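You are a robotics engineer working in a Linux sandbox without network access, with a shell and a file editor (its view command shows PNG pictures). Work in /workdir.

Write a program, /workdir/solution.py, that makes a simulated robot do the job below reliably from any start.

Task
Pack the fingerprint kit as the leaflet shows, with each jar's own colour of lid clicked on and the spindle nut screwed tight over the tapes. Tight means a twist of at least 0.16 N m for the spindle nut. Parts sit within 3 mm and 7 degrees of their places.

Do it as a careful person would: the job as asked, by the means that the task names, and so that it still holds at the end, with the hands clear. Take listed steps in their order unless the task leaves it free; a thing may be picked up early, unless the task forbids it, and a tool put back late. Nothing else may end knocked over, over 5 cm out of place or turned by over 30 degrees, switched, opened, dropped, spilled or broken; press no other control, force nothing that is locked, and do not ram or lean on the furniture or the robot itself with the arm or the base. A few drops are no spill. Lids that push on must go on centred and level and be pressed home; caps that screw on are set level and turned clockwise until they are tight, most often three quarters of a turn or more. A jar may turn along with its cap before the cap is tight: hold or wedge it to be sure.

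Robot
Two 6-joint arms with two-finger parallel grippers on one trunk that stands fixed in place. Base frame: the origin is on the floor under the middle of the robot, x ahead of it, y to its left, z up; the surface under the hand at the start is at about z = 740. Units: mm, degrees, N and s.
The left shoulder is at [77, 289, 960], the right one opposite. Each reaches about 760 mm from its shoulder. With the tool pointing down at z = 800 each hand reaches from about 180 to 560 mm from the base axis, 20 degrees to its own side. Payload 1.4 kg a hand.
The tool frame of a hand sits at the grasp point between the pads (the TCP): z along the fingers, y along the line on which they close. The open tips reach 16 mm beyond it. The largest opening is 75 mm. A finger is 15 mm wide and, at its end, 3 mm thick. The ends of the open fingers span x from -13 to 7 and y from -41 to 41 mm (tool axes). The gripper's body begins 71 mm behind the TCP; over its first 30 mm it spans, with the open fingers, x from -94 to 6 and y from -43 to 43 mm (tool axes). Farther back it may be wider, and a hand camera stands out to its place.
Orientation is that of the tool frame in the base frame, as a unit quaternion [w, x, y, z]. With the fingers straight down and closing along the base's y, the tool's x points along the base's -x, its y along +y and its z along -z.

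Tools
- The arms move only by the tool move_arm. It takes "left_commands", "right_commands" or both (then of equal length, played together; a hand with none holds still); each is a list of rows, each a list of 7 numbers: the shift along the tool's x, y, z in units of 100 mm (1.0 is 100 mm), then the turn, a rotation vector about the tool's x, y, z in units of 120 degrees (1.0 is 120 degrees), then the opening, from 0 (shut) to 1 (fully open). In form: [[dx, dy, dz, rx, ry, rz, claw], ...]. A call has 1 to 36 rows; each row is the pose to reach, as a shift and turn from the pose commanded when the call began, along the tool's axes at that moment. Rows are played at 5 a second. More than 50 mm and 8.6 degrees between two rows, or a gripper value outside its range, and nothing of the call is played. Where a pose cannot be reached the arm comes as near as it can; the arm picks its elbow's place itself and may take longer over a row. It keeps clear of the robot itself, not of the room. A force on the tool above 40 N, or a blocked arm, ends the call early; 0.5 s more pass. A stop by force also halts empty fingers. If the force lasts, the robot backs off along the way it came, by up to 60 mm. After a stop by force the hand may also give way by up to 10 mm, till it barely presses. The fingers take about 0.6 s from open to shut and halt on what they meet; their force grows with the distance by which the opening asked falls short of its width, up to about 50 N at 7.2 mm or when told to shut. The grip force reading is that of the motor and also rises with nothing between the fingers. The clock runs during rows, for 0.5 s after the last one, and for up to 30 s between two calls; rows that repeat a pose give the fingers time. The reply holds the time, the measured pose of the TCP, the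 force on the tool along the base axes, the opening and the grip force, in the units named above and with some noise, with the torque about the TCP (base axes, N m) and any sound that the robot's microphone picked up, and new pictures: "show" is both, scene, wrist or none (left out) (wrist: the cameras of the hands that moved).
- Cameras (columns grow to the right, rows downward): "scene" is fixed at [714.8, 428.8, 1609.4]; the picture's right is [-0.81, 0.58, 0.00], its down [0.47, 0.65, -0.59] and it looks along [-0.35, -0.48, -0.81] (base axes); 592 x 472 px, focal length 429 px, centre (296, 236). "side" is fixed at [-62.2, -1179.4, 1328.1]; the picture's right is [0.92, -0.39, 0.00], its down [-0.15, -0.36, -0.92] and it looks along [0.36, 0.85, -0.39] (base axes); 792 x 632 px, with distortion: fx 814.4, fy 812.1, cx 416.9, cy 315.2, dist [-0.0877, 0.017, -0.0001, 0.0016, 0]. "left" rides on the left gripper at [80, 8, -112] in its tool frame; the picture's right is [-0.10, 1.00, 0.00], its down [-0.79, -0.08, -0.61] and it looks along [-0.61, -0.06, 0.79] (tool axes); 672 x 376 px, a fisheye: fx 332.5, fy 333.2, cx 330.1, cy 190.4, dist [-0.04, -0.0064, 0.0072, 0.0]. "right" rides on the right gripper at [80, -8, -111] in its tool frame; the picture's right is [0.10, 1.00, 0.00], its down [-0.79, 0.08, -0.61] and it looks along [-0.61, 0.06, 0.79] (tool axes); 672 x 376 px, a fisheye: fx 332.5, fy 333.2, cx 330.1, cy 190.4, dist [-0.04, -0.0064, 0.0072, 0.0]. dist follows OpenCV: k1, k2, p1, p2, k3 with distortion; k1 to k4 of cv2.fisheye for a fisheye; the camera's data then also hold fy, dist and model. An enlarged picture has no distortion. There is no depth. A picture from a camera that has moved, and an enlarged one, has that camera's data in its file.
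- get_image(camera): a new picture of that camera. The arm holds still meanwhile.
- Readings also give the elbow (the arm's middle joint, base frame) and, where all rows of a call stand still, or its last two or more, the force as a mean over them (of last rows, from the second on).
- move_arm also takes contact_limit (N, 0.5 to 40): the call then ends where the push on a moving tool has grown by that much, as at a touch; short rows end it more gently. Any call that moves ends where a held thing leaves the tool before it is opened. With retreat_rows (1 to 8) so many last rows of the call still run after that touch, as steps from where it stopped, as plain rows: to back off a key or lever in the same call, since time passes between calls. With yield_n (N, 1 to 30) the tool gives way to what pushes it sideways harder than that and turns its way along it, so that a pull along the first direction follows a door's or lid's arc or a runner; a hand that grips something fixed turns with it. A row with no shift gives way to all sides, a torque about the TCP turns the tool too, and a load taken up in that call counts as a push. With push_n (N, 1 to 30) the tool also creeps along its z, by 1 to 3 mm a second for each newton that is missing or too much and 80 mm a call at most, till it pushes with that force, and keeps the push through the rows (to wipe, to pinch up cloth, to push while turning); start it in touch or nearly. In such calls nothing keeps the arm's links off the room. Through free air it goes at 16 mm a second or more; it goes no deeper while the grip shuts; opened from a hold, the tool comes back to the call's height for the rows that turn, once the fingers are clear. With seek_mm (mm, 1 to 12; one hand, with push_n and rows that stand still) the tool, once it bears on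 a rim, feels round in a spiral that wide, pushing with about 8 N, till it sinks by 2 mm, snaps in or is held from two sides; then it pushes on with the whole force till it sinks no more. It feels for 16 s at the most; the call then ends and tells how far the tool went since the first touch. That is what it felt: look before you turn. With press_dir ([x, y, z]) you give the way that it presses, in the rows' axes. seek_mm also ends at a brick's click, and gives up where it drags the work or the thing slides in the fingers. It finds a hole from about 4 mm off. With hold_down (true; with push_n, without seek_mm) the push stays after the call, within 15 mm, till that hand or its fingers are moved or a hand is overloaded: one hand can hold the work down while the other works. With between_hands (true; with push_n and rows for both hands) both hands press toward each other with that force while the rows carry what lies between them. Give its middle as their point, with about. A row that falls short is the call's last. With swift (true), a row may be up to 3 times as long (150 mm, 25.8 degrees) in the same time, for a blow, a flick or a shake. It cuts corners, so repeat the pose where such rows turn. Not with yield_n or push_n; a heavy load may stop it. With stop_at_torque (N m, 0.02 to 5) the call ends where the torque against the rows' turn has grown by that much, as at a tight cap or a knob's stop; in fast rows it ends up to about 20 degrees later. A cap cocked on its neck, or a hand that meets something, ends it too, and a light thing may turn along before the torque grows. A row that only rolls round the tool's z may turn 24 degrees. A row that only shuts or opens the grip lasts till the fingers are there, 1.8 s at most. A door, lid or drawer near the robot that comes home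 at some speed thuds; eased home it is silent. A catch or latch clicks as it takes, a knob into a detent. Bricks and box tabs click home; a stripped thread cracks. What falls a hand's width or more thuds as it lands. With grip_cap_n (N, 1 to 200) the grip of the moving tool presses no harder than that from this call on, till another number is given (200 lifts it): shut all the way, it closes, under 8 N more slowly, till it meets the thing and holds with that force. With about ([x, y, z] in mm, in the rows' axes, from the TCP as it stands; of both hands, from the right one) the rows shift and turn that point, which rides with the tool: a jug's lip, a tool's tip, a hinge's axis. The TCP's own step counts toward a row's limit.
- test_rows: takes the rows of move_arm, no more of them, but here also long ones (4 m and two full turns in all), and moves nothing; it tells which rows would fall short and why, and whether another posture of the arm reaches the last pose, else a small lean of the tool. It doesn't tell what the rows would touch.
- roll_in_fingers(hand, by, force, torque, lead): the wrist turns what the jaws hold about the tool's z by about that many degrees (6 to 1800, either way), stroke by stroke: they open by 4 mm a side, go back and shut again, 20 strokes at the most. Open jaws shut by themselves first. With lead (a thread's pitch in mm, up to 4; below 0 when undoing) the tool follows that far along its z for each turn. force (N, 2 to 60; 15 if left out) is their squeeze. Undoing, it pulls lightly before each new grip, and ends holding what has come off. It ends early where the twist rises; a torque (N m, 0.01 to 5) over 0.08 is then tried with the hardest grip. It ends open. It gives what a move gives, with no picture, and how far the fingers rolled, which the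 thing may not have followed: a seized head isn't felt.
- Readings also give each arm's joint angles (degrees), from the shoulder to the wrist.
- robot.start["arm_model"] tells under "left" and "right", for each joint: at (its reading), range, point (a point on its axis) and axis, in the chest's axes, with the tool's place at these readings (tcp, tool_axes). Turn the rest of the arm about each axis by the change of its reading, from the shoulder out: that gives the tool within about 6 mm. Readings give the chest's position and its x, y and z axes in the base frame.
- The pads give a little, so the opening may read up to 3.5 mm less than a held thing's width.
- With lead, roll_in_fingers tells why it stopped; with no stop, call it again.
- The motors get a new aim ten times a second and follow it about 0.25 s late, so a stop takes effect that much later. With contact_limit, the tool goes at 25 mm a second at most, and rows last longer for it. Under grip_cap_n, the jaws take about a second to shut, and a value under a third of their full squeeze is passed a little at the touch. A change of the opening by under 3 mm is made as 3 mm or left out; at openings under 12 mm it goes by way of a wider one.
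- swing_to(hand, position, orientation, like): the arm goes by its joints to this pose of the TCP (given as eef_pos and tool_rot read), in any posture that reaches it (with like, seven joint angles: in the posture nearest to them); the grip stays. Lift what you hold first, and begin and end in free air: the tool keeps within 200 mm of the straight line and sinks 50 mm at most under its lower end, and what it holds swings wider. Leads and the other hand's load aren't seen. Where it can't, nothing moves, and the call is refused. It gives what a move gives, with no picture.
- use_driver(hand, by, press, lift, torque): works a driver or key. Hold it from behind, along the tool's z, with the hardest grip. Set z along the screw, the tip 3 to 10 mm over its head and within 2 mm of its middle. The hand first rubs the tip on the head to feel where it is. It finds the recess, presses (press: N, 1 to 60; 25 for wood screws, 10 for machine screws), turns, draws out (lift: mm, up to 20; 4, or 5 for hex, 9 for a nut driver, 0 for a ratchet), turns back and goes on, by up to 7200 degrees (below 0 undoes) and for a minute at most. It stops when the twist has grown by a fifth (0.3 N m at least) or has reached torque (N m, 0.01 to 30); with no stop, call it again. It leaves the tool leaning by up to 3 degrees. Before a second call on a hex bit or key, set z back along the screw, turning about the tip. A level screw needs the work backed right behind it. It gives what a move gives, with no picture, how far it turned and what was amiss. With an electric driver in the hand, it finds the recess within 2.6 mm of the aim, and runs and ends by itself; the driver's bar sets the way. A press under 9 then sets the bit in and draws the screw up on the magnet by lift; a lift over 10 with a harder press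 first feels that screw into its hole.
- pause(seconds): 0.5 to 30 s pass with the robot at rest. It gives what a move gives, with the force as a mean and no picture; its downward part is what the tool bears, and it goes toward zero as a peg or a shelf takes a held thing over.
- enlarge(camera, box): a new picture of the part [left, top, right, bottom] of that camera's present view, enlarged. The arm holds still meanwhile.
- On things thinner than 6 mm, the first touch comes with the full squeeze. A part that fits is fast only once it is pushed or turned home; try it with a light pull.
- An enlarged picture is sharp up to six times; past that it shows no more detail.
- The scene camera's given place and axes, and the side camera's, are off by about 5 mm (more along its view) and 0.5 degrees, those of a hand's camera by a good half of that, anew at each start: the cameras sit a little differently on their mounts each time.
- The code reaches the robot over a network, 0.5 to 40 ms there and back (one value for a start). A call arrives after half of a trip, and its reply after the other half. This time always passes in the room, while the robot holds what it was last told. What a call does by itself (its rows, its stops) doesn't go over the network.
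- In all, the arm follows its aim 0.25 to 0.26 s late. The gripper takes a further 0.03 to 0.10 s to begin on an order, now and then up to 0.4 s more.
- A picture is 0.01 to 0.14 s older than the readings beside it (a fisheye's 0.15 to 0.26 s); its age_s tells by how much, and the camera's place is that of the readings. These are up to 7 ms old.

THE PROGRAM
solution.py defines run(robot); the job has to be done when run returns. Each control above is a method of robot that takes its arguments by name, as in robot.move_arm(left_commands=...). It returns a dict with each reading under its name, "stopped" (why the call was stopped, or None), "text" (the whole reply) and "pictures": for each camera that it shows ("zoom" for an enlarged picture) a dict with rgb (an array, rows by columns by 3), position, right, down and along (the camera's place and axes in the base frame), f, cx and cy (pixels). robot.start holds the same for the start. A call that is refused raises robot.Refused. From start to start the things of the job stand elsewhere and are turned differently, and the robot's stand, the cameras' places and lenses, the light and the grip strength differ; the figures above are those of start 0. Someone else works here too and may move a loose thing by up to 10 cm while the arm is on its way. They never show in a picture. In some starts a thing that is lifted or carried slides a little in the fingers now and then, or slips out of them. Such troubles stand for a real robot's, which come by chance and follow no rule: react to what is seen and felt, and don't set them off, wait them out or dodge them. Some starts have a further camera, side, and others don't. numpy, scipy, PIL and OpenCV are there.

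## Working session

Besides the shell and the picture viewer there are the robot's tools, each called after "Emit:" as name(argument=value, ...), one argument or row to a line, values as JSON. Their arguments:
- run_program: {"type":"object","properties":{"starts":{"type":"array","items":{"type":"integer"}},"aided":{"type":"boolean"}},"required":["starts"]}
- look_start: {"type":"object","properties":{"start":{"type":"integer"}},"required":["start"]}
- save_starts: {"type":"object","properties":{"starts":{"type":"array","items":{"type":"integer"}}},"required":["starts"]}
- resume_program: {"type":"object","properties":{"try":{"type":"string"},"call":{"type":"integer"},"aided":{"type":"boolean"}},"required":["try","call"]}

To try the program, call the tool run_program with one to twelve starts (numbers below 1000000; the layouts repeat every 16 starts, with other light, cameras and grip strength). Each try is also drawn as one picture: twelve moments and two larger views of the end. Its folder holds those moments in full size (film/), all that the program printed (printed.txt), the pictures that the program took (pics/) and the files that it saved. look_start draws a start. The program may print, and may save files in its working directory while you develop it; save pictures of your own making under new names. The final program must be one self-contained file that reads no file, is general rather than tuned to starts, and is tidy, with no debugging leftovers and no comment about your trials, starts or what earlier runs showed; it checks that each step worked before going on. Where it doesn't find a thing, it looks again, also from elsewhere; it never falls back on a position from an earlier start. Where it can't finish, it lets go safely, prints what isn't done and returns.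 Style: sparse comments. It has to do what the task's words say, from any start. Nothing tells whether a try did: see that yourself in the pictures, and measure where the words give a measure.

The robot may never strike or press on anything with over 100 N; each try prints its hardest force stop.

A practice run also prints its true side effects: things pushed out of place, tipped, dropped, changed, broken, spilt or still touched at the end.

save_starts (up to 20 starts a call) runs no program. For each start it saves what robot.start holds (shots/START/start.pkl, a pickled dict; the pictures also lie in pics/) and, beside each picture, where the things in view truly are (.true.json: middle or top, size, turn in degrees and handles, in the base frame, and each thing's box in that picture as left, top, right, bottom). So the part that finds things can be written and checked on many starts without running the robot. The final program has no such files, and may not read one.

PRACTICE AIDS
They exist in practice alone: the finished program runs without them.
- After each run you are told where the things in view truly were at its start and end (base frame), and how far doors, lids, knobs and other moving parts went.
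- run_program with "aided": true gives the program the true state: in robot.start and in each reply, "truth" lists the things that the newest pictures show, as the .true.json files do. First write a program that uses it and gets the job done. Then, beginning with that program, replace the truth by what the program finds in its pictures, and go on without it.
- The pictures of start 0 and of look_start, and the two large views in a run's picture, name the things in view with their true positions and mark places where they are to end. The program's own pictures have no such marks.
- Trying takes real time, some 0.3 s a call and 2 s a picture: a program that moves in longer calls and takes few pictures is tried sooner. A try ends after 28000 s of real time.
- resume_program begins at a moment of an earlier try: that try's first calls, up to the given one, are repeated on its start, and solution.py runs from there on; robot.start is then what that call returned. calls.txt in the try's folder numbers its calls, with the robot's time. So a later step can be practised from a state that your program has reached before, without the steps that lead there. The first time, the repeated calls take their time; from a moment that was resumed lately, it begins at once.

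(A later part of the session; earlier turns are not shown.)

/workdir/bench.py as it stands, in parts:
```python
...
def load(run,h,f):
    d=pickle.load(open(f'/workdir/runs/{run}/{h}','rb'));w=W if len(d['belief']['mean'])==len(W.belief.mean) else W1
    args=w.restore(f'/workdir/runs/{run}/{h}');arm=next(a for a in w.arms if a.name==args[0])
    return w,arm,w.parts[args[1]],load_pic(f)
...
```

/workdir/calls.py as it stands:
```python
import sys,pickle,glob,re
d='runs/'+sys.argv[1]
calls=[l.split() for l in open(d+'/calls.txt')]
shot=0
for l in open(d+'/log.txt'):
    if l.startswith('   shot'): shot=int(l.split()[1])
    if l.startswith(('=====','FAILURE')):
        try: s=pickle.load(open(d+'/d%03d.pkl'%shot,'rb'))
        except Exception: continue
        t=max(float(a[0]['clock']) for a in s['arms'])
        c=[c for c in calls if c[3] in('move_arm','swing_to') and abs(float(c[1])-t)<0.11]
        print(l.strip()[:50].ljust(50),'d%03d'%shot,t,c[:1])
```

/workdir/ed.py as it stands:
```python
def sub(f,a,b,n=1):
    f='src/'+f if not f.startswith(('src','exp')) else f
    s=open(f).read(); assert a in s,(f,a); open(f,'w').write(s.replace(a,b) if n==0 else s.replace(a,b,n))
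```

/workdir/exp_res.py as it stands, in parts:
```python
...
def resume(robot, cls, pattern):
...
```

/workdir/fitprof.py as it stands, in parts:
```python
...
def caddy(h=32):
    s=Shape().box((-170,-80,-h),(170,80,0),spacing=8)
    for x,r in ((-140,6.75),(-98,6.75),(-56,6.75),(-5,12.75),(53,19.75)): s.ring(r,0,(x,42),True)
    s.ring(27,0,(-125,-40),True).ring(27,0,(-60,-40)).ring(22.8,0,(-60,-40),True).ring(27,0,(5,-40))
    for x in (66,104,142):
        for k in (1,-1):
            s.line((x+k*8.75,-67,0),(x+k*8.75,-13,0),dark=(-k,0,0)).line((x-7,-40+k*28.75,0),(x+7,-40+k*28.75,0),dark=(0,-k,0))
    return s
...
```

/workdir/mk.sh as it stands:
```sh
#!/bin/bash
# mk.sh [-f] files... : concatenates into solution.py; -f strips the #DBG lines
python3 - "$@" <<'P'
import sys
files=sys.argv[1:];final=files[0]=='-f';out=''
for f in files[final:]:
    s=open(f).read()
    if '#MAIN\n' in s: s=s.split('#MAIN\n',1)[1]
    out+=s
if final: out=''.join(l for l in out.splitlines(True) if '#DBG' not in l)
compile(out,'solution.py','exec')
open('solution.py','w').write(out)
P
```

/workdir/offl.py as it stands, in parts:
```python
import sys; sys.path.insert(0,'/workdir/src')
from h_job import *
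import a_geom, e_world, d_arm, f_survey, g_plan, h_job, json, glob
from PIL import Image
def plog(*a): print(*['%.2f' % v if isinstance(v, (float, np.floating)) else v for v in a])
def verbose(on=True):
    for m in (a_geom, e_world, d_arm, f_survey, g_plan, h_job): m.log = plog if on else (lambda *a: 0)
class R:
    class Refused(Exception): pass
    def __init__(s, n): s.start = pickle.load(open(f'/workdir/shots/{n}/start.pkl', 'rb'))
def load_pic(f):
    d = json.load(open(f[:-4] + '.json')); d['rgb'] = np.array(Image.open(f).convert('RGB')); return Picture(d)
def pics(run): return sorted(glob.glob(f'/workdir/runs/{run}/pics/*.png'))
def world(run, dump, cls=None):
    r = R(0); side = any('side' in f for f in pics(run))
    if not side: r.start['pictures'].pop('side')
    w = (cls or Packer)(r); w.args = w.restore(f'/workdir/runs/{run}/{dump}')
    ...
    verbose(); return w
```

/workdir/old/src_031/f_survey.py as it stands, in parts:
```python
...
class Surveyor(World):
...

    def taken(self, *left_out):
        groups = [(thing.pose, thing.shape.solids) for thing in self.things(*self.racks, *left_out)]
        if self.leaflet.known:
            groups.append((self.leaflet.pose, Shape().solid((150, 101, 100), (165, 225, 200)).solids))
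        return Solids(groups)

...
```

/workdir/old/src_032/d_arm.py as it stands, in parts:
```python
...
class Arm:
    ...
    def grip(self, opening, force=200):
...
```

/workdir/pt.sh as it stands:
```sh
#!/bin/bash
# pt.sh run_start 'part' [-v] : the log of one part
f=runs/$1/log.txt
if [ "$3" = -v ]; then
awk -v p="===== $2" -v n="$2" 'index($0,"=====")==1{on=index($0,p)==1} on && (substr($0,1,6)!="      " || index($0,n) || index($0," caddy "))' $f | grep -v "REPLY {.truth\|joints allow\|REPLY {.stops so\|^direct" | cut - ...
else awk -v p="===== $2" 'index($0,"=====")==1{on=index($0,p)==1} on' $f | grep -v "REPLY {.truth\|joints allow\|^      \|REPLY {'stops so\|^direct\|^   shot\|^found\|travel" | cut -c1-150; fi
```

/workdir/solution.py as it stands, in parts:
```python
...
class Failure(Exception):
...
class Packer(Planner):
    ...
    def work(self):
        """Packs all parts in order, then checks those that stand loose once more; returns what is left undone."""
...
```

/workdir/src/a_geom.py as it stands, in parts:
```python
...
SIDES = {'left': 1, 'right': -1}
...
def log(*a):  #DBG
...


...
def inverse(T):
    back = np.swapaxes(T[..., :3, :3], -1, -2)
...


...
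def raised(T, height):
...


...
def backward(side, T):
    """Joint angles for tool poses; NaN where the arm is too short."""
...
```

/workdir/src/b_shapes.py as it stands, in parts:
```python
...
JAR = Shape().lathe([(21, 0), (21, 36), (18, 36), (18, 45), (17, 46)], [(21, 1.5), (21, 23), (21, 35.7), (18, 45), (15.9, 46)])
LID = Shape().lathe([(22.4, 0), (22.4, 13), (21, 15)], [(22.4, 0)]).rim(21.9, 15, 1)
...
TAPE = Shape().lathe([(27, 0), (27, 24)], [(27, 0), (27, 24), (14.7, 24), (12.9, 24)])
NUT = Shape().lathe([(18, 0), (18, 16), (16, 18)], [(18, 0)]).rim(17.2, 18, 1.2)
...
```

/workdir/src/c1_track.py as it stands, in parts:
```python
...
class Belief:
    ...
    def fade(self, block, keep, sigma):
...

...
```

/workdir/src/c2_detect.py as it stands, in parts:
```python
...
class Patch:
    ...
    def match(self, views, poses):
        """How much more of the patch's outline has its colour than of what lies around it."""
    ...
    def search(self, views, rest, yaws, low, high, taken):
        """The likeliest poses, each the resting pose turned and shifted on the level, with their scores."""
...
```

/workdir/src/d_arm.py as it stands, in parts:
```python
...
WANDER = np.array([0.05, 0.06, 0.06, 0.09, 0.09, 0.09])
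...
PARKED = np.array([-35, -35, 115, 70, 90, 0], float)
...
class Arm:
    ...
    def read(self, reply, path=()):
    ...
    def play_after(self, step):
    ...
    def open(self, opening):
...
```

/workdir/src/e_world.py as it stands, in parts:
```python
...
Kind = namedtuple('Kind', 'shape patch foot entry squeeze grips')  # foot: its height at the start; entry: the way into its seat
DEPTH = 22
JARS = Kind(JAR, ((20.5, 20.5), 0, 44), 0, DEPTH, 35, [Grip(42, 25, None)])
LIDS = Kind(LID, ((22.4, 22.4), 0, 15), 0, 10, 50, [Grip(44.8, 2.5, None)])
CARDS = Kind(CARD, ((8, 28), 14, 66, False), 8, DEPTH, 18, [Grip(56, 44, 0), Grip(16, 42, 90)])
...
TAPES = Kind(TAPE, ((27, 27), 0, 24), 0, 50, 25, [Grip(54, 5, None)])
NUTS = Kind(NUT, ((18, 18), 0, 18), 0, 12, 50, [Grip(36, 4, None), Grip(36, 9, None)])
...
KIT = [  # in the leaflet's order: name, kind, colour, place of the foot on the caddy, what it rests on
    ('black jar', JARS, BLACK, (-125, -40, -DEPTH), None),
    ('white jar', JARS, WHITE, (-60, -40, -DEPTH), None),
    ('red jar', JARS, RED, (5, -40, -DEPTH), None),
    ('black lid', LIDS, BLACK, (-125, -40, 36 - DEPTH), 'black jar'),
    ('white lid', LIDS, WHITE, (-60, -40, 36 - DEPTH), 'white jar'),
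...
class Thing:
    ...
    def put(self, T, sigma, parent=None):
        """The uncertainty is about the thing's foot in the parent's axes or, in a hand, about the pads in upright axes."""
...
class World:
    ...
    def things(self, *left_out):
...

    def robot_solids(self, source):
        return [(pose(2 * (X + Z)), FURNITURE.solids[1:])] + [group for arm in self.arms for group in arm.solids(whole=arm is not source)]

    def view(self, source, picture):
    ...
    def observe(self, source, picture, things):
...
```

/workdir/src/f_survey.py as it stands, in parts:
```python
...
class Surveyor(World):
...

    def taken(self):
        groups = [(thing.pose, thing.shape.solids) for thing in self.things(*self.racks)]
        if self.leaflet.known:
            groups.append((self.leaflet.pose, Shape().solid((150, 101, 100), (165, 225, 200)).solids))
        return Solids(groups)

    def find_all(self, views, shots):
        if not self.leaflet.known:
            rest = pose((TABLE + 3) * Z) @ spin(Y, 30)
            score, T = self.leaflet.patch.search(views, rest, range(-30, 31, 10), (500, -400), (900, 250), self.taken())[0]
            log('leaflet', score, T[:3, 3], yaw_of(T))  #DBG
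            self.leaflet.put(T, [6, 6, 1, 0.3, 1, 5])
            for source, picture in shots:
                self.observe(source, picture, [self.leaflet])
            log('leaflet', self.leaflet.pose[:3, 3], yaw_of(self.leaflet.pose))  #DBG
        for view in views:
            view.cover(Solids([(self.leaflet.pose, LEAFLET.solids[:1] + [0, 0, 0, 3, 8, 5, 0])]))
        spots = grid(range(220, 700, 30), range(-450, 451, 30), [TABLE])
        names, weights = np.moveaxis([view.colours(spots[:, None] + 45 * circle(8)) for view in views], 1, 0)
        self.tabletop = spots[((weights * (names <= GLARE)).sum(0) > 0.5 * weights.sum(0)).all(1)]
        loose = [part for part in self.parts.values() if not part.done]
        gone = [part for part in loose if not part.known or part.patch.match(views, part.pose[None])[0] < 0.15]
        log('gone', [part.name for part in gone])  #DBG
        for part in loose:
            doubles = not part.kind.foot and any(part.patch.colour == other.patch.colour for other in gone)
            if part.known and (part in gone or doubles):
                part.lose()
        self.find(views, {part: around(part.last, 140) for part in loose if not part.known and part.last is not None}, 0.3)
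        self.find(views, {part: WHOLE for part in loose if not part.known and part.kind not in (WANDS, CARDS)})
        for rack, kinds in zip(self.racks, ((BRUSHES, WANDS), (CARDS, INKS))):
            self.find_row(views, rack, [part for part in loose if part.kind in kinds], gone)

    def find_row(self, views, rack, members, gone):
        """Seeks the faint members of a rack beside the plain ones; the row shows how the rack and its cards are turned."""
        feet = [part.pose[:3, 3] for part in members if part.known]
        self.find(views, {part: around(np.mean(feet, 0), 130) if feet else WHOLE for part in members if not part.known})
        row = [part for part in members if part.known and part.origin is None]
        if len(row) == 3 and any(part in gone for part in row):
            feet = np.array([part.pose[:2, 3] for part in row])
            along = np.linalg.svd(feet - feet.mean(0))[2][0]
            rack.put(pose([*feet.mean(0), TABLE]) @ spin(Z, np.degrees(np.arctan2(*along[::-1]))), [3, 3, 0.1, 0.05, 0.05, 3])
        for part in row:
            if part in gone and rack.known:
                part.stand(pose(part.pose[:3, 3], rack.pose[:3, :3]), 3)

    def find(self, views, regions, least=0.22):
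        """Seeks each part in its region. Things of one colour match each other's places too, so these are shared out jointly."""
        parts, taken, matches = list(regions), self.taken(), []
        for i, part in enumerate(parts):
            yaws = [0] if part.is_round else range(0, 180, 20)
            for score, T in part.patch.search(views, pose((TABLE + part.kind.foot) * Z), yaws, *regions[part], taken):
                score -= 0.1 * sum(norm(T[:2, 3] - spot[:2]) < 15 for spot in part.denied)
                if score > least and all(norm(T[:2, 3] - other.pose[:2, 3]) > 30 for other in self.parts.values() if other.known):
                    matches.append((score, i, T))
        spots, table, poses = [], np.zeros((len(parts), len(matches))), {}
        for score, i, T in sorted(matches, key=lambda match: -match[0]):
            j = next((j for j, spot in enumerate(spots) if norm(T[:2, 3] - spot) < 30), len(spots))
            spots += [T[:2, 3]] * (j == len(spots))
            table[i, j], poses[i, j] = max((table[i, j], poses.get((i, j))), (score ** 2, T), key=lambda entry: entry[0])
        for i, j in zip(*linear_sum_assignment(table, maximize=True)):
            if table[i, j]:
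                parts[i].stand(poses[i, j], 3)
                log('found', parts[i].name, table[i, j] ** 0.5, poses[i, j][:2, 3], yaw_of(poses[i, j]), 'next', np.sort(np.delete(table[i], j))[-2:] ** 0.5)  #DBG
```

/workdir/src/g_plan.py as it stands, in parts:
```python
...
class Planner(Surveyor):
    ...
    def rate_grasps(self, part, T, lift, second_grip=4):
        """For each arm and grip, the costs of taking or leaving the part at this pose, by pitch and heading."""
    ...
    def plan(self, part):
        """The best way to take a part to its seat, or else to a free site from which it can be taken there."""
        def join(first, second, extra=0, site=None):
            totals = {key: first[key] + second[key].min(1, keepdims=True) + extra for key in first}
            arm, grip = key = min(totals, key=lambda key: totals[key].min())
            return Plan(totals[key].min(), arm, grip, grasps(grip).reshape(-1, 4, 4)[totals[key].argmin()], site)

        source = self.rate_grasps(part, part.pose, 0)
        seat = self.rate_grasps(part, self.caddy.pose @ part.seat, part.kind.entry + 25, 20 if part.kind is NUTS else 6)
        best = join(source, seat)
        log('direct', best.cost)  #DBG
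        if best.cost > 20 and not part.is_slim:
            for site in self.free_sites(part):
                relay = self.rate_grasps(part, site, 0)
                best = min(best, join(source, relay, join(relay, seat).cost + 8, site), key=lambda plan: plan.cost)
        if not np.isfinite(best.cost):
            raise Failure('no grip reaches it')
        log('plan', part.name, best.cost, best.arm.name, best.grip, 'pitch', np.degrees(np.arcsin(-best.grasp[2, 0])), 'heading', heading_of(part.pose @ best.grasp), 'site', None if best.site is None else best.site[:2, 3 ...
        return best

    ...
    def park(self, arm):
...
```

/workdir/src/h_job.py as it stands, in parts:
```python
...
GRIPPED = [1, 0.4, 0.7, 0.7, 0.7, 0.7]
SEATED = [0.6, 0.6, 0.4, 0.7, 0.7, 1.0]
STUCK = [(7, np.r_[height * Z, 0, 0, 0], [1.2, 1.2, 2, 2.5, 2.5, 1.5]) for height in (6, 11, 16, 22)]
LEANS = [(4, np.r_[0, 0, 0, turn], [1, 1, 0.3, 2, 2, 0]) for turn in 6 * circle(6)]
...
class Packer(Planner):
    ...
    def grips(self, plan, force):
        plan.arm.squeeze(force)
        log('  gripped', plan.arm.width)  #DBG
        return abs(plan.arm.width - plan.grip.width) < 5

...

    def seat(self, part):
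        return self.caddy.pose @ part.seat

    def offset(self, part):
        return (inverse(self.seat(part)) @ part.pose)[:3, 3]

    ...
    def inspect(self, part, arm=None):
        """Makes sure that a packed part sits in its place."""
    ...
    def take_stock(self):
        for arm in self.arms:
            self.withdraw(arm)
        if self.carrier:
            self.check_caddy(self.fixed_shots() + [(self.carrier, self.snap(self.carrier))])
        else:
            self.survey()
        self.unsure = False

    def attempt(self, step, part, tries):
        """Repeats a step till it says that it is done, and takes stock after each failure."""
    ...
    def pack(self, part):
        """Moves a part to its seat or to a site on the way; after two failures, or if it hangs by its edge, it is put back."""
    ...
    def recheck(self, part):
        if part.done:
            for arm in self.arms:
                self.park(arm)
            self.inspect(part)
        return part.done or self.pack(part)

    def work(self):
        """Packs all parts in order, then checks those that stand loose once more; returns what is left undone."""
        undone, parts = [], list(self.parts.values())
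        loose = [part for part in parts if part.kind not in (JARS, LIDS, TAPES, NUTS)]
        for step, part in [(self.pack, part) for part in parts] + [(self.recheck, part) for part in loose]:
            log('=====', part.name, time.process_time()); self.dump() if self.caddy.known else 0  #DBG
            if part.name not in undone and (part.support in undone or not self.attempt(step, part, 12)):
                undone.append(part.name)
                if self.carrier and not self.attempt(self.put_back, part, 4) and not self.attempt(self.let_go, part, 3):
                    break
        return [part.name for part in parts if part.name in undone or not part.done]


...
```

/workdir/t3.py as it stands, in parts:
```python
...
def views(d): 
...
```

```bash
cd /workdir && cat > t56.py <<'P'
# replays surveys after failures: colour match at each part's seat
from offl import *
import re, multiprocessing as mp
def collect(pat):
    out=[]
    for d in sorted(glob.glob('/workdir/runs/'+pat)):
        L=open(d+'/log.txt').read().split('\n');calls=[l.split() for l in open(d+'/calls.txt') if l[0].isdigit()];n=0;cur=None;k=0
        files=sorted(glob.glob(d+'/pics/*.png'),key=lambda f:int(f.split('/')[-1].split('_')[0]));files=[f for f in files if '/000_' not in f];calls=list(zip([c for c in calls if c[3] in('get_image','enlarge')],files))
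        for l in L:
            if l.startswith('FAILURE'): cur=[n,None]
            elif l.startswith('   shot'):
                n=int(l.split()[1]);t=float(l.split()[3])
                if cur and cur[1] is None: cur[1]=t
            elif l.startswith('  bring'): cur=None
            elif l.startswith('gone') and cur:
                fs=[f for c,f in calls if cur[1]-0.15<=float(c[1])<=t+0.5];k+=1
                if k<4: out.append((d.split('/')[-1],'d%03d.pkl'%cur[0],fs))
                cur=None
    return out
def one(item):
    run,dump,fs=item
    w=world(run,dump);verbose(False);views=[]
    for a in w.arms: a.q=PARKED.copy();a.width=75
    for f in fs:
        pic=load_pic(f);name=f.split('_')[-1][:-4]
        if name in SIDES:
            arm=w.arms[name=='right'];q=backward(arm.side,pic.nominal@inverse(arm.eye));arm.play=arm.play_after(q-arm.q);arm.q=q;w.belief.fade(arm.wander,0,WANDER);src=arm
        else: src=min(w.cameras,key=lambda c:norm(c.picture.nominal[:3,3]-pic.nominal[:3,3]))
        w.observe(src,pic,[w.caddy]);views.append(w.view(src,pic))
        if name in SIDES: arm.q=PARKED.copy()
    return run,dump,len(fs),[(p.name,p.done,p.known,p.patch.match(views,w.seat(p)[None])[0]) for p in w.parts.values()]
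if __name__=='__main__':
    items=sum([collect(p) for p in sys.argv[1:]],[]);os.chdir('/tmp');print(len(items),flush=True)
    with mp.Pool(2) as p: R=p.map(one,items,1)
    pickle.dump(R,open('/workdir/v/t56.pkl','wb'))
    for i,row in enumerate(KIT):
        print(row[0].ljust(12),'in:',np.sort([r[3][i][3] for r in R if r[3][i][1]])[:7],' out:',np.sort([r[3][i][3] for r in R if not r[3][i][1]])[-6:])
P
time python3 t56.py '05[123]_start*' '049_start*'; cat runs/05[123]_start*/log.txt | awk '/^found/{n=$2" "$3; s=$4; if($2=="torch"||$2=="loupe"||$2=="wand"){n=$2;s=$3} a[n]=a[n]" "s} END{for(n in a)print n":"a[n]}' | python3 -c "
import sys
for l in sys.stdin:
    n,v=l.split(':');print(n,sorted(map(float,v.split()))[:5])"
```

```text
35
black jar    in: [0.45 0.47 0.48 0.53 0.55 0.55 0.56]  out: [0.23 0.27 0.28 0.32 0.34]
white jar    in: [0.39 0.4  0.41 0.44 0.44 0.44 0.45]  out: [0.04 0.05 0.07 0.08 0.08 0.09]
red jar      in: [0.47 0.49 0.51 0.51 0.53 0.53 0.54]  out: [0.04 0.04 0.06 0.07 0.08 0.08]
black lid    in: [0.57 0.57 0.58 0.62 0.64 0.64 0.64]  out: [0.19 0.49 0.51 0.58 0.6  0.64]
white lid    in: [0.59 0.62 0.66 0.67 0.67 0.67 0.68]  out: [0.04 0.06 0.39 0.5  0.52 0.56]
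red lid      in: [0.62 0.71 0.72 0.75 0.76 0.76 0.77]  out: [0.02 0.03 0.03 0.04 0.56 0.62]
white cards  in: [0.41 0.44 0.45 0.45 0.46 0.46 0.46]  out: [-0.02 -0.01 -0.01 -0.01 -0.01 -0.  ]
black cards  in: [0.36 0.36 0.37 0.41 0.45 0.45 0.47]  out: [0.16 0.16 0.19 0.21 0.59 0.62]
ink box      in: [0.54 0.57 0.58 0.58 0.59 0.59 0.61]  out: [-0.01 -0.01 -0.01 -0.01 -0.01  0.7 ]
lower tape   in: [0.31 0.31 0.31 0.32 0.33 0.34 0.36]  out: [-0.01 -0.01 -0.01 -0.01 -0.01 -0.01]
upper tape   in: [0.24 0.26 0.3  0.3  0.33 0.33 0.34]  out: [0.36 0.36 0.38 0.38 0.39 0.41]
spindle nut  in: [0.48 0.63 0.67 0.68 0.69 0.7  0.73]  out: [-0.01 -0.   -0.    0.    0.01  0.01]
torch        in: [0.38 0.43 0.45 0.49 0.51 0.51 0.52]  out: [-0.01 -0.01 -0.01 -0.01 -0.01 -0.01]
loupe        in: [0.24 0.25 0.27 0.27 0.29 0.29 0.31]  out: [0.04 0.04 0.04 0.05 0.05 0.06]
outer brush  in: [0.43 0.48 0.49 0.51 0.51 0.55]  out: [-0.01 -0.01 -0.01  0.    0.01  0.35]
inner brush  in: [0.49 0.51 0.55 0.55]  out: [-0.01 -0.01 -0.01 -0.01  0.41  0.47]
wand         in: [0.63 0.67 0.71 0.78]  out: [0.   0.01 0.02 0.02 0.02 0.04]
lower tape [0.36, 0.38, 0.49, 0.51, 0.53]
ink box [0.68, 0.7, 0.74, 0.75, 0.75]
outer brush [0.46, 0.48, 0.48, 0.54, 0.58]
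red lid [0.66, 0.76, 0.79, 0.82, 0.82]
wand [0.45, 0.48, 0.5, 0.53, 0.53]
black jar [0.49, 0.49, 0.51, 0.54, 0.61]
loupe [0.42, 0.48, 0.49, 0.49, 0.5]
white cards [0.54, 0.54, 0.55, 0.57, 0.6]
black lid [0.64, 0.65, 0.67, 0.69, 0.69]
white jar [0.46, 0.49, 0.55, 0.56, 0.57]
black cards [0.65, 0.65, 0.66, 0.67, 0.67]
torch [0.52, 0.55, 0.56, 0.6, 0.6]
inner brush [0.38, 0.48, 0.54, 0.55, 0.56]
spindle nut [0.7, 0.7, 0.73, 0.76, 0.77]
white lid [0.59, 0.61, 0.7, 0.72, 0.76]
red jar [0.7, 0.72, 0.73, 0.75, 0.75]
upper tape [0.23, 0.31, 0.36, 0.45, 0.47]
real	1m45.636s
user	3m23.571s
sys	0m2.826s
```

```bash
cd /workdir && python3 - <<'P'
from ed import sub
sub('h_job.py','''    def seat(self, part):
        return self.caddy.pose @ part.seat

''','')
sub('h_job.py','''SEATED = [0.6, 0.6, 0.4, 0.7, 0.7, 1.0]
''','')
sub('e_world.py','''DEPTH = 22
''','''DEPTH = 22
SEATED = [0.6, 0.6, 0.4, 0.7, 0.7, 1.0]
''')
sub('e_world.py','''    def robot_solids(self, source):
''','''    def seat(self, part):
        return self.caddy.pose @ part.seat

    def robot_solids(self, source):
''')
sub('g_plan.py',"self.rate_grasps(part, self.caddy.pose @ part.seat,","self.rate_grasps(part, self.seat(part),")
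sub('f_survey.py','''    def taken(self):
        groups = [(thing.pose, thing.shape.solids) for thing in self.things(*self.racks)]
''','''    def taken(self, *left_out):
        groups = [(thing.pose, thing.shape.solids) for thing in self.things(*left_out)]
''')
sub('f_survey.py',"score, T = self.leaflet.patch.search(views, rest, range(-30, 31, 10), (500, -400), (900, 250), self.taken())[0]","_, T = self.leaflet.patch.search(views, rest, range(-30, 31, 10), (500, -400), (900, 250), self.taken())[0]")
sub('f_survey.py',"log('leaflet', score, T","log('leaflet', _, T")
sub('f_survey.py','''        parts, taken, matches = list(regions), self.taken(), []
        for i, part in enumerate(parts):
            yaws = [0] if part.is_round else range(0, 180, 20)
''','''        parts, matches = list(regions), []
        for i, part in enumerate(parts):
            yaws, taken = [0] if part.is_round else range(0, 180, 20), self.taken(*self.racks if part.kind.foot else ())
''')
sub('f_survey.py','''        loose = [part for part in self.parts.values() if not part.done]
''','''        self.find_seated(views)
        loose = [part for part in self.parts.values() if not part.done]
''')
sub('f_survey.py','''    def find_row(self, views, rack, members, gone):
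''','''    def find_seated(self, views):
        """A part that was lost sight of at its seat may be in it after all. A lid can't be told from its jar by colour."""
        for part in self.parts.values():
            if not part.known and part.origin is not None and part.kind is not LIDS:
                seat = raised(self.seat(part), 11 * (part.kind is NUTS))
                if norm(part.last[:2] - seat[:2, 3]) < 15 and part.patch.match(views, seat[None])[0] > 0.22:
                    log('found seated', part.name)  #DBG
                    part.put(seat, SEATED, self.caddy)
                    part.done = True

    def find_row(self, views, rack, members, gone):
''')
sub('h_job.py',"        return abs(plan.arm.width - plan.grip.width) < 5","        return -3.8 < plan.arm.width - plan.grip.width < 4")
sub('h_job.py','''        if part.done:
            for arm in self.arms:
                self.park(arm)
            self.inspect(part)
        return part.done or self.pack(part)
''','''        for arm in self.arms:
            self.park(arm)
        self.inspect(part)
        return True
''')
sub('h_job.py','''        loose = [part for part in parts if part.kind not in (JARS, LIDS, TAPES, NUTS)]
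        for step, part in [(self.pack, part) for part in parts] + [(self.recheck, part) for part in loose]:
''','''        for part in parts + [part for part in parts if part.shape not in (JAR, LID, TAPE, NUT)]:
''')
sub('h_job.py','''            if part.name not in undone and (part.support in undone or not self.attempt(step, part, 12)):
''','''            if part.name in undone or part.done and self.attempt(self.recheck, part, 1):
                continue
            if part.support in undone or not self.attempt(self.pack, part, 12):
''')
P
sed -n '/def attempt/,$p' src/h_job.py; ./pt.sh 053_start166 'black lid' | head -70
```

```text
    def attempt(self, step, part, tries):
        """Repeats a step till it says that it is done, and takes stock after each failure."""
        for arm in self.arms:
            arm.snags.clear()
        for _ in range(tries):
            try:
                if self.unsure:
                    self.take_stock()
                self.venture = None
                if step(part):
                    return True
            except (Failure, ValueError, self.robot.Refused) as failure:
                log('FAILURE', part.name, failure, __import__('traceback').format_exc() if isinstance(failure, ValueError) else '')  #DBG
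                self.dump()  #DBG
                print(f'{part.name}: {failure}')
                self.unsure = True
                if self.venture:
                    self.venture[0].snags.append(self.venture[1])
        return False

    def put_back(self, part):
        """Sets the held part down where it came from or elsewhere; at the last, without trusting what was seen of it in the hand."""
        arm = self.carrier
        if arm:
            self.setbacks += 1
            if self.setbacks > 5:
                part.put(arm.pose @ inverse(self.way.grasp), CREEP, arm)
            sites = [T for T in (part.origin, *self.free_sites(part)) if self.best_turn(arm, T, DEPTH) is not None] or [part.origin]
            self.set_down(self.way._replace(site=sites[max(self.setbacks - 3, 0) % len(sites)]))
        return True

    def let_go(self, part):
        """Lowers the held part gently onto whatever is below it."""
        arm, self.unsure = self.carrier, True
        if arm:
            for _ in range(4):
                arm.creep(30, 3)
            arm.open(arm.width + SPARE)
            part.lose()
            arm.load = None
        return True

    def pack(self, part):
        """Moves a part to its seat or to a site on the way; after two failures, or if it hangs by its edge, it is put back."""
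        if not part.known:
            raise Failure('it is not to be seen')
        if not (part.done or self.carrier):
            self.way, self.setbacks = self.plan(part), 0
            self.take(part, self.way)
        if self.carrier and self.setbacks < 2 and self.holds_well(self.way):
            self.setbacks += 1
            (self.insert if self.way.site is None else self.set_down)(self.way)
        self.put_back(part)
        return part.done and (part.kind is not NUTS or self.tighten(part))

    def recheck(self, part):
        for arm in self.arms:
            self.park(arm)
        self.inspect(part)
        return True

    def work(self):
        """Packs all parts in order, then checks those that stand loose once more; returns what is left undone."""
        undone, parts = [], list(self.parts.values())
        for part in parts + [part for part in parts if part.shape not in (JAR, LID, TAPE, NUT)]:
            log('=====', part.name, time.process_time()); self.dump() if self.caddy.known else 0  #DBG
            if part.name in undone or part.done and self.attempt(self.recheck, part, 1):
                continue
            if part.support in undone or not self.attempt(self.pack, part, 12):
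                undone.append(part.name)
                if self.carrier and not self.attempt(self.put_back, part, 4) and not self.attempt(self.let_go, part, 3):
                    break
        return [part.name for part in parts if part.name in undone or not part.done]


def run(robot):
    packer = Packer(robot)
    undone = packer.work()
    for arm in packer.arms:
        try:
            packer.withdraw(arm)
            if not arm.load:
                packer.park(arm)
        except (Failure, ValueError, robot.Refused) as failure:
            print(f'{arm.name} hand: {failure}')
    print('Not done: ' + ', '.join(undone) if undone else 'The kit is packed.')
===== black lid 56.45
plan black lid 13.48 left Grip(width=44.8, tips=2.5, heading=None) pitch -30.00 heading 36.00 site None q [-17.87  37.   130.82  40.56  79.98  17.62]
    DOUBT black lid left share [0.76] [0.79] merit 14.69 14.76 [-0.5   0.34 -0.29 -0.03 -0.03  0.  ]
    lower [-1.5   0.06  0.52] dq [-0.16  3.81  0.38 -4.57  0.    0.  ] err [ 0.16 -0.26  0.09 -0.39 -0.03  0.14]
    DOUBT black lid left share [0.71] [0.76] merit 13.57 14.09 [-0.07 -0.49  0.01  0.    0.    0.  ]
    lower [-0.94 -0.87  1.55] dq [ 0.42  4.55  0.05 -5.21  0.    0.  ] err [-0.16 -0.01  0.15 -0.61  0.13 -0.01]
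  off [ 1.8  -0.21 -0.7  -0.27  0.41  0.11]
  gripped 43.20
    DOUBT black lid left share [0.68] [0.74] merit 14.04 15.32 [ 0.22  0.55 -0.4  -0.16 -0.11  0.02]
  in hand [ 1.57  1.43 -1.12 -0.11 -0.5   0.18] 43.00
  bring 4.21 [25.25 56.66 73.29 76.53 74.16 27.7 ]
    DOUBT black lid left share [0.68] [0.72] merit 10.39 11.15 [-0.35 -0.44  1.2  -0.    0.04 -0.  ]
    DOUBT black lid left+scene+side share [0.68 0.9  0.86] [0.66 0.9  0.88] merit 53.02 54.13 [-0.35 -0.43  0.57  0.37  0.14 -0.01]
  align [-0.26  0.97 35.2 ] 0.51 +- [0.06 0.07 0.1  0.21 0.25 0.99] force [-6.   3.3  1.7] cams 3
    lower [ 1.22 -1.13  0.04] dq [ 0.09  1.37  0.64 -1.61  0.    0.  ] err [-0.06  0.18 -0.03  0.39  0.03 -0.14]
    DOUBT black lid left share [0.5] [0.71] merit 4.40 8.60 [ 0.41  0.65 -3.17 -0.14  0.17  0.01]
    DOUBT black lid left+scene+side share [0.5  0.93 0.74] [0.56 0.93 0.79] merit 44.34 44.85 [-0.86  0.4   0.79 -0.07 -0.05  0.06]
  NOT SEEN in hand
  align [ 0.6   1.19 22.97] 0.65 +- [0.08 0.09 0.11 0.22 0.26 1.22] force [-0.4  0.4  2. ] cams 3
    lower [-0.61  0.13 -1.89] dq [-0.09  1.17  0.5  -1.21  0.    0.  ] err [-0.01  0.19 -0.71  0.77  0.13  0.01]
  crept 7 11.11 [ 0.08 -2.49  8.23] force 6.30
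  RIM
    DOUBT black lid left+scene+side share [0.55 0.9  0.88] [0.59 0.9  0.88] merit 49.25 51.21 [ 0.07 -0.34  1.51 -0.37  0.45 -0.  ]
  NOT SEEN in hand
  align [-0.48 -0.91 34.62] 1.58 +- [0.07 0.08 0.11 0.21 0.25 1.32] force [ 6.5 -3.5 -2.3] cams 3
    lower [-0.45  1.35 -0.09] dq [-0.19  3.07 -1.76  0.27 -0.63 -1.33] err [ 0.18  0.14 -0.38  0.1  -0.06 -0.23]
  NOT SEEN in hand
  align [-1.3  -0.26 23.05] 0.35 +- [0.06 0.07 0.1  0.17 0.21 1.32] force [-6.3  1.5  1.4] cams 3
    lower [0.09 0.61 0.6 ] dq [ 0.4   1.11  0.25 -1.63  0.    0.  ] err [ 0.12  0.11 -0.09 -0.04  0.06  0.17]
  crept 7 13.60 [-0.12 -2.76  0.29] force 8.40
  press 14 [-1.24 -0.35 -1.73] 0.37 [-5.3  0.8 11. ] [-0.1  -0.04  0.04]
    REPLY {'heard': 'snap'} ['heard: snap']
  press 22 [-1.32  0.51 -3.93] 0.43 [-0.9 -0.6 19.3] [-0.11 -0.08  0.01]
```

```bash
cd /workdir && for s in 166 168 170 173 176; do echo $s; grep "  stroke" runs/053_start$s/log.txt | tail -4 | cut -c1-130; done
```

```text
166
  stroke [0.1  0.07 0.8 ] head -75.58 T [-0.06  0.11  0.08] w 34.20 
  stroke [0.11 0.07 0.25] head -74.26 T [ 0.11 -0.2   0.26] w 34.00 
  stroke [ 0.11  0.06 -0.29] head 109.81 T [-0.05  0.03 -0.18] w 34.30 
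  stroke [ 0.11  0.06 -0.34] head 114.23 T [-0.16  0.5  -0.38] w 34.30 
168
  stroke [-0.57  0.07  1.74] head -37.26 T [ 0.17 -0.21  0.09] w 34.80 
  stroke [-0.6   0.08  1.14] head -37.28 T [ 0.02 -0.02  0.09] w 34.60 
  stroke [-0.64  0.06  0.65] head -6.25 T [-0.06  0.   -0.14] w 33.80 
  stroke [-0.66  0.07  0.26] head 153.61 T [ 0.03  0.01 -0.08] w 34.30 
170
  stroke [-0.16  0.07  0.71] head -40.14 T [-0.27  0.07  0.07] w 33.80 
  stroke [-0.15  0.06  0.37] head -39.15 T [-0.32  0.29  0.29] w 34.20 
  stroke [-0.14  0.06 -0.25] head 149.45 T [-0.11  0.12 -0.14] w 34.60 
  stroke [-0.14  0.06 -0.32] head 151.55 T [0.06 0.05 0.02] w 34.60 
173
  stroke [-0.19 -0.04  0.82] head -30.72 T [-0.11  0.17  0.12] w 33.90 
  stroke [-0.19 -0.04  0.52] head -30.39 T [ 0.17 -0.08  0.36] w 34.30 
  stroke [-0.19 -0.04  0.26] head 72.03 T [ 0.03 -0.28 -0.36] w 33.80 
  stroke [-0.19 -0.04  0.23] head 75.15 T [ 0.06 -0.28 -0.38] w 34.10 
176
  stroke [0.06 0.19 1.07] head -28.99 T [-0.2   0.13  0.07] w 34.90 
  stroke [0.07 0.19 0.72] head -29.05 T [0.11 0.23 0.1 ] w 34.40 
  stroke [0.07 0.19 0.45] head -28.20 T [ 0.31 -0.19  0.42] w 34.60 
  stroke [0.07 0.19 0.09] head 100.63 T [ 0.44 -0.51 -0.3 ] w 34.40 
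```

```bash
cd /workdir && cat exp_res.py; python3 calls.py 053_start169 | sed -n '9,18p'
```

```text
#MAIN


def resume(robot, cls, pattern):
    import glob
    start = dict(robot.start); start['pictures'] = {}
    for name in ('scene', 'side', 'left', 'right'):
        try: start['pictures'][name] = robot.get_image(camera=name)['pictures'][name]
        except robot.Refused: pass
    class R:
        def __getattr__(s, k): return getattr(robot, k)
    r = R(); r.start = start
    w = cls(r)
    here = np.r_[start['left_eef_pos'], start['right_eef_pos']]
    best = None
    for f in glob.glob('/workdir/runs/' + pattern):
        d = pickle.load(open(f, 'rb'))
        e = norm(np.concatenate([forward(s, a[0]['q'])[:3, 3] for s, a in zip((1, -1), d['arms'])]) - here) + abs(max(float(a[0].get('clock', 0)) for a in d['arms']) - start['clock'])
        if best is None or e < best[0]: best = e, f
    log('===== resume', best)
    return w, w.restore(best[1])
===== lower tape 73.64                             d089 443.3 [['263', '443.3', 's', 'move_arm']]
===== upper tape 77.28                             d095 482.9 [['284', '482.9', 's', 'move_arm']]
===== spindle nut 81.17                            d101 525.3 [['309', '525.3', 's', 'move_arm']]
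===== torch 92.64                                  d124 793.4 [['407', '793.4', 's', 'move_arm']]
===== loupe 96.71                                  d130 831.0 [['428', '831.0', 's', 'move_arm']]
===== outer brush 100.31                           d136 870.6 [['455', '870.6', 's', 'move_arm']]
===== inner brush 104.18                           d142 909.0 [['478', '909.0', 's', 'move_arm']]
===== wand 109.52                                  d148 943.0 [['499', '943.0', 's', 'move_arm']]
===== white cards 116.62                           d156 985.9 [['525', '985.9', 's', 'move_arm']]
===== black cards 117.62                           d158 993.9 [['528', '993.9', 's', 'move_arm']]
```

```bash
cd /workdir && cat > exp_fault.py <<'P'
#MAIN


class Faulty(Packer):
    faults = {'torch': 1, 'white cards': 1}
    second = False
    def confirm(self, part, doubts, arm=None):
        if part.parent is self.caddy and self.faults.get(part.name):
            self.faults[part.name] -= 1
            return False
        return super().confirm(part, doubts, arm)
    def insert(self, plan):
        if plan.arm.load.name == 'loupe': raise Failure('forced')
        self.second |= plan.arm.load.name == 'wand'
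        super().insert(plan)
    def set_down(self, plan):
        if plan.arm.load.name == 'loupe': raise Failure('forced')
        super().set_down(plan)
    def recheck(self, part):
        return not self.second or super().recheck(part)


def run(robot):
    packer, _ = resume(robot, Faulty, '053_start169/d*.pkl')
    print(packer.work())
P
cp solution.py old/solution_053.py; ./mk.sh src/[a-h]*.py exp_res.py exp_fault.py
```

```text
(no output)
```

Emit:
resume_program(
  try="053_start169",
  call=407,
)

```text
start 169: the program ran to its end; ended at 1440 s after 518 calls; force stops 0; side effects: none; picture: runs/054_start169/film.png
truly, at the start (base frame, mm): kit caddy middle [356.0, -18.0, 788.0], turned -90.0 degrees; powder jar middle [594.0, 66.0, 763.0], turned 18.0 degrees; powder jar middle [636.0, 437.0, 763.0], turned -166.0 degrees; powder jar middle [473.0, 401.0, 763.0], turned 89.0 degrees; powder brush middle [565.0, 318.0, 813.0], turned -83.0 degrees; powder brush middle [578.0, 215.0, 813.0], turned -83.0 degrees; magnetic wand middle [571.0, 266.0, 797.0], turned -83.0 degrees; card pack middle [555.0, -340.0, 781.0], turned -90.0 degrees; card pack middle [555.0, -388.0, 781.0], turned -90.0 degrees; ink box middle [555.0, -292.0, 781.0], turned -90.0 degrees; ultraviolet torch middle [404.0, -307.0, 783.0], turned 15.0 degrees; brass loupe middle [644.0, -230.0, 762.0], turned -74.0 degrees; lifting tape roll middle [341.0, -446.0, 752.0], turned 156.0 degrees; lifting tape roll middle [545.0, -172.0, 752.0], turned 99.0 degrees; jar lid middle [293.0, 252.0, 747.0], turned 33.0 degrees; jar lid middle [417.0, 212.0, 747.0], turned -21.0 degrees
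truly, at the end (base frame, mm): kit caddy middle [356.0, -19.0, 788.0], turned -90.0 degrees; powder jar middle [315.0, 107.0, 775.0], turned 7.0 degrees; powder jar middle [316.0, 41.0, 775.0], turned 144.0 degrees; powder jar middle [315.0, -23.0, 775.0], turned -11.0 degrees; powder brush middle [399.0, 79.0, 819.0], turned -12.0 degrees; powder brush middle [398.0, 122.0, 819.0], turned -90.0 degrees; magnetic wand middle [399.0, 38.0, 803.0], turned -72.0 degrees; card pack middle [316.0, -84.0, 785.0], turned -90.0 degrees; card pack middle [316.0, -122.0, 785.0], turned -90.0 degrees; ink box middle [315.0, -160.0, 785.0], turned -90.0 degrees; ultraviolet torch middle [398.0, -14.0, 795.0], turned 128.0 degrees; brass loupe middle [638.0, -229.0, 762.0], turned -74.0 degrees; lifting tape roll middle [395.0, -143.0, 786.0], turned -150.0 degrees; lifting tape roll middle [396.0, -144.0, 810.0], turned 5.0 degrees; jar lid middle [315.0, 107.0, 796.0], turned 9.0 degrees; jar lid middle [316.0, 41.0, 796.0], turned -45.0 degrees
torch: it did not stay in its place
loupe: forced
loupe: forced
loupe: forced
loupe: forced
loupe: forced
loupe: forced
loupe: forced
loupe: forced
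loupe: forced
loupe: forced
loupe: forced
loupe: forced
loupe: forced
loupe: forced
loupe: forced
loupe: forced
inner brush: it does not sit right
white cards: it did not stay in its place
['loupe']
```

```bash
cd /workdir && ./mk.sh src/[a-h]*.py && cp -r src old/src_055
```

```text
(no output)
```

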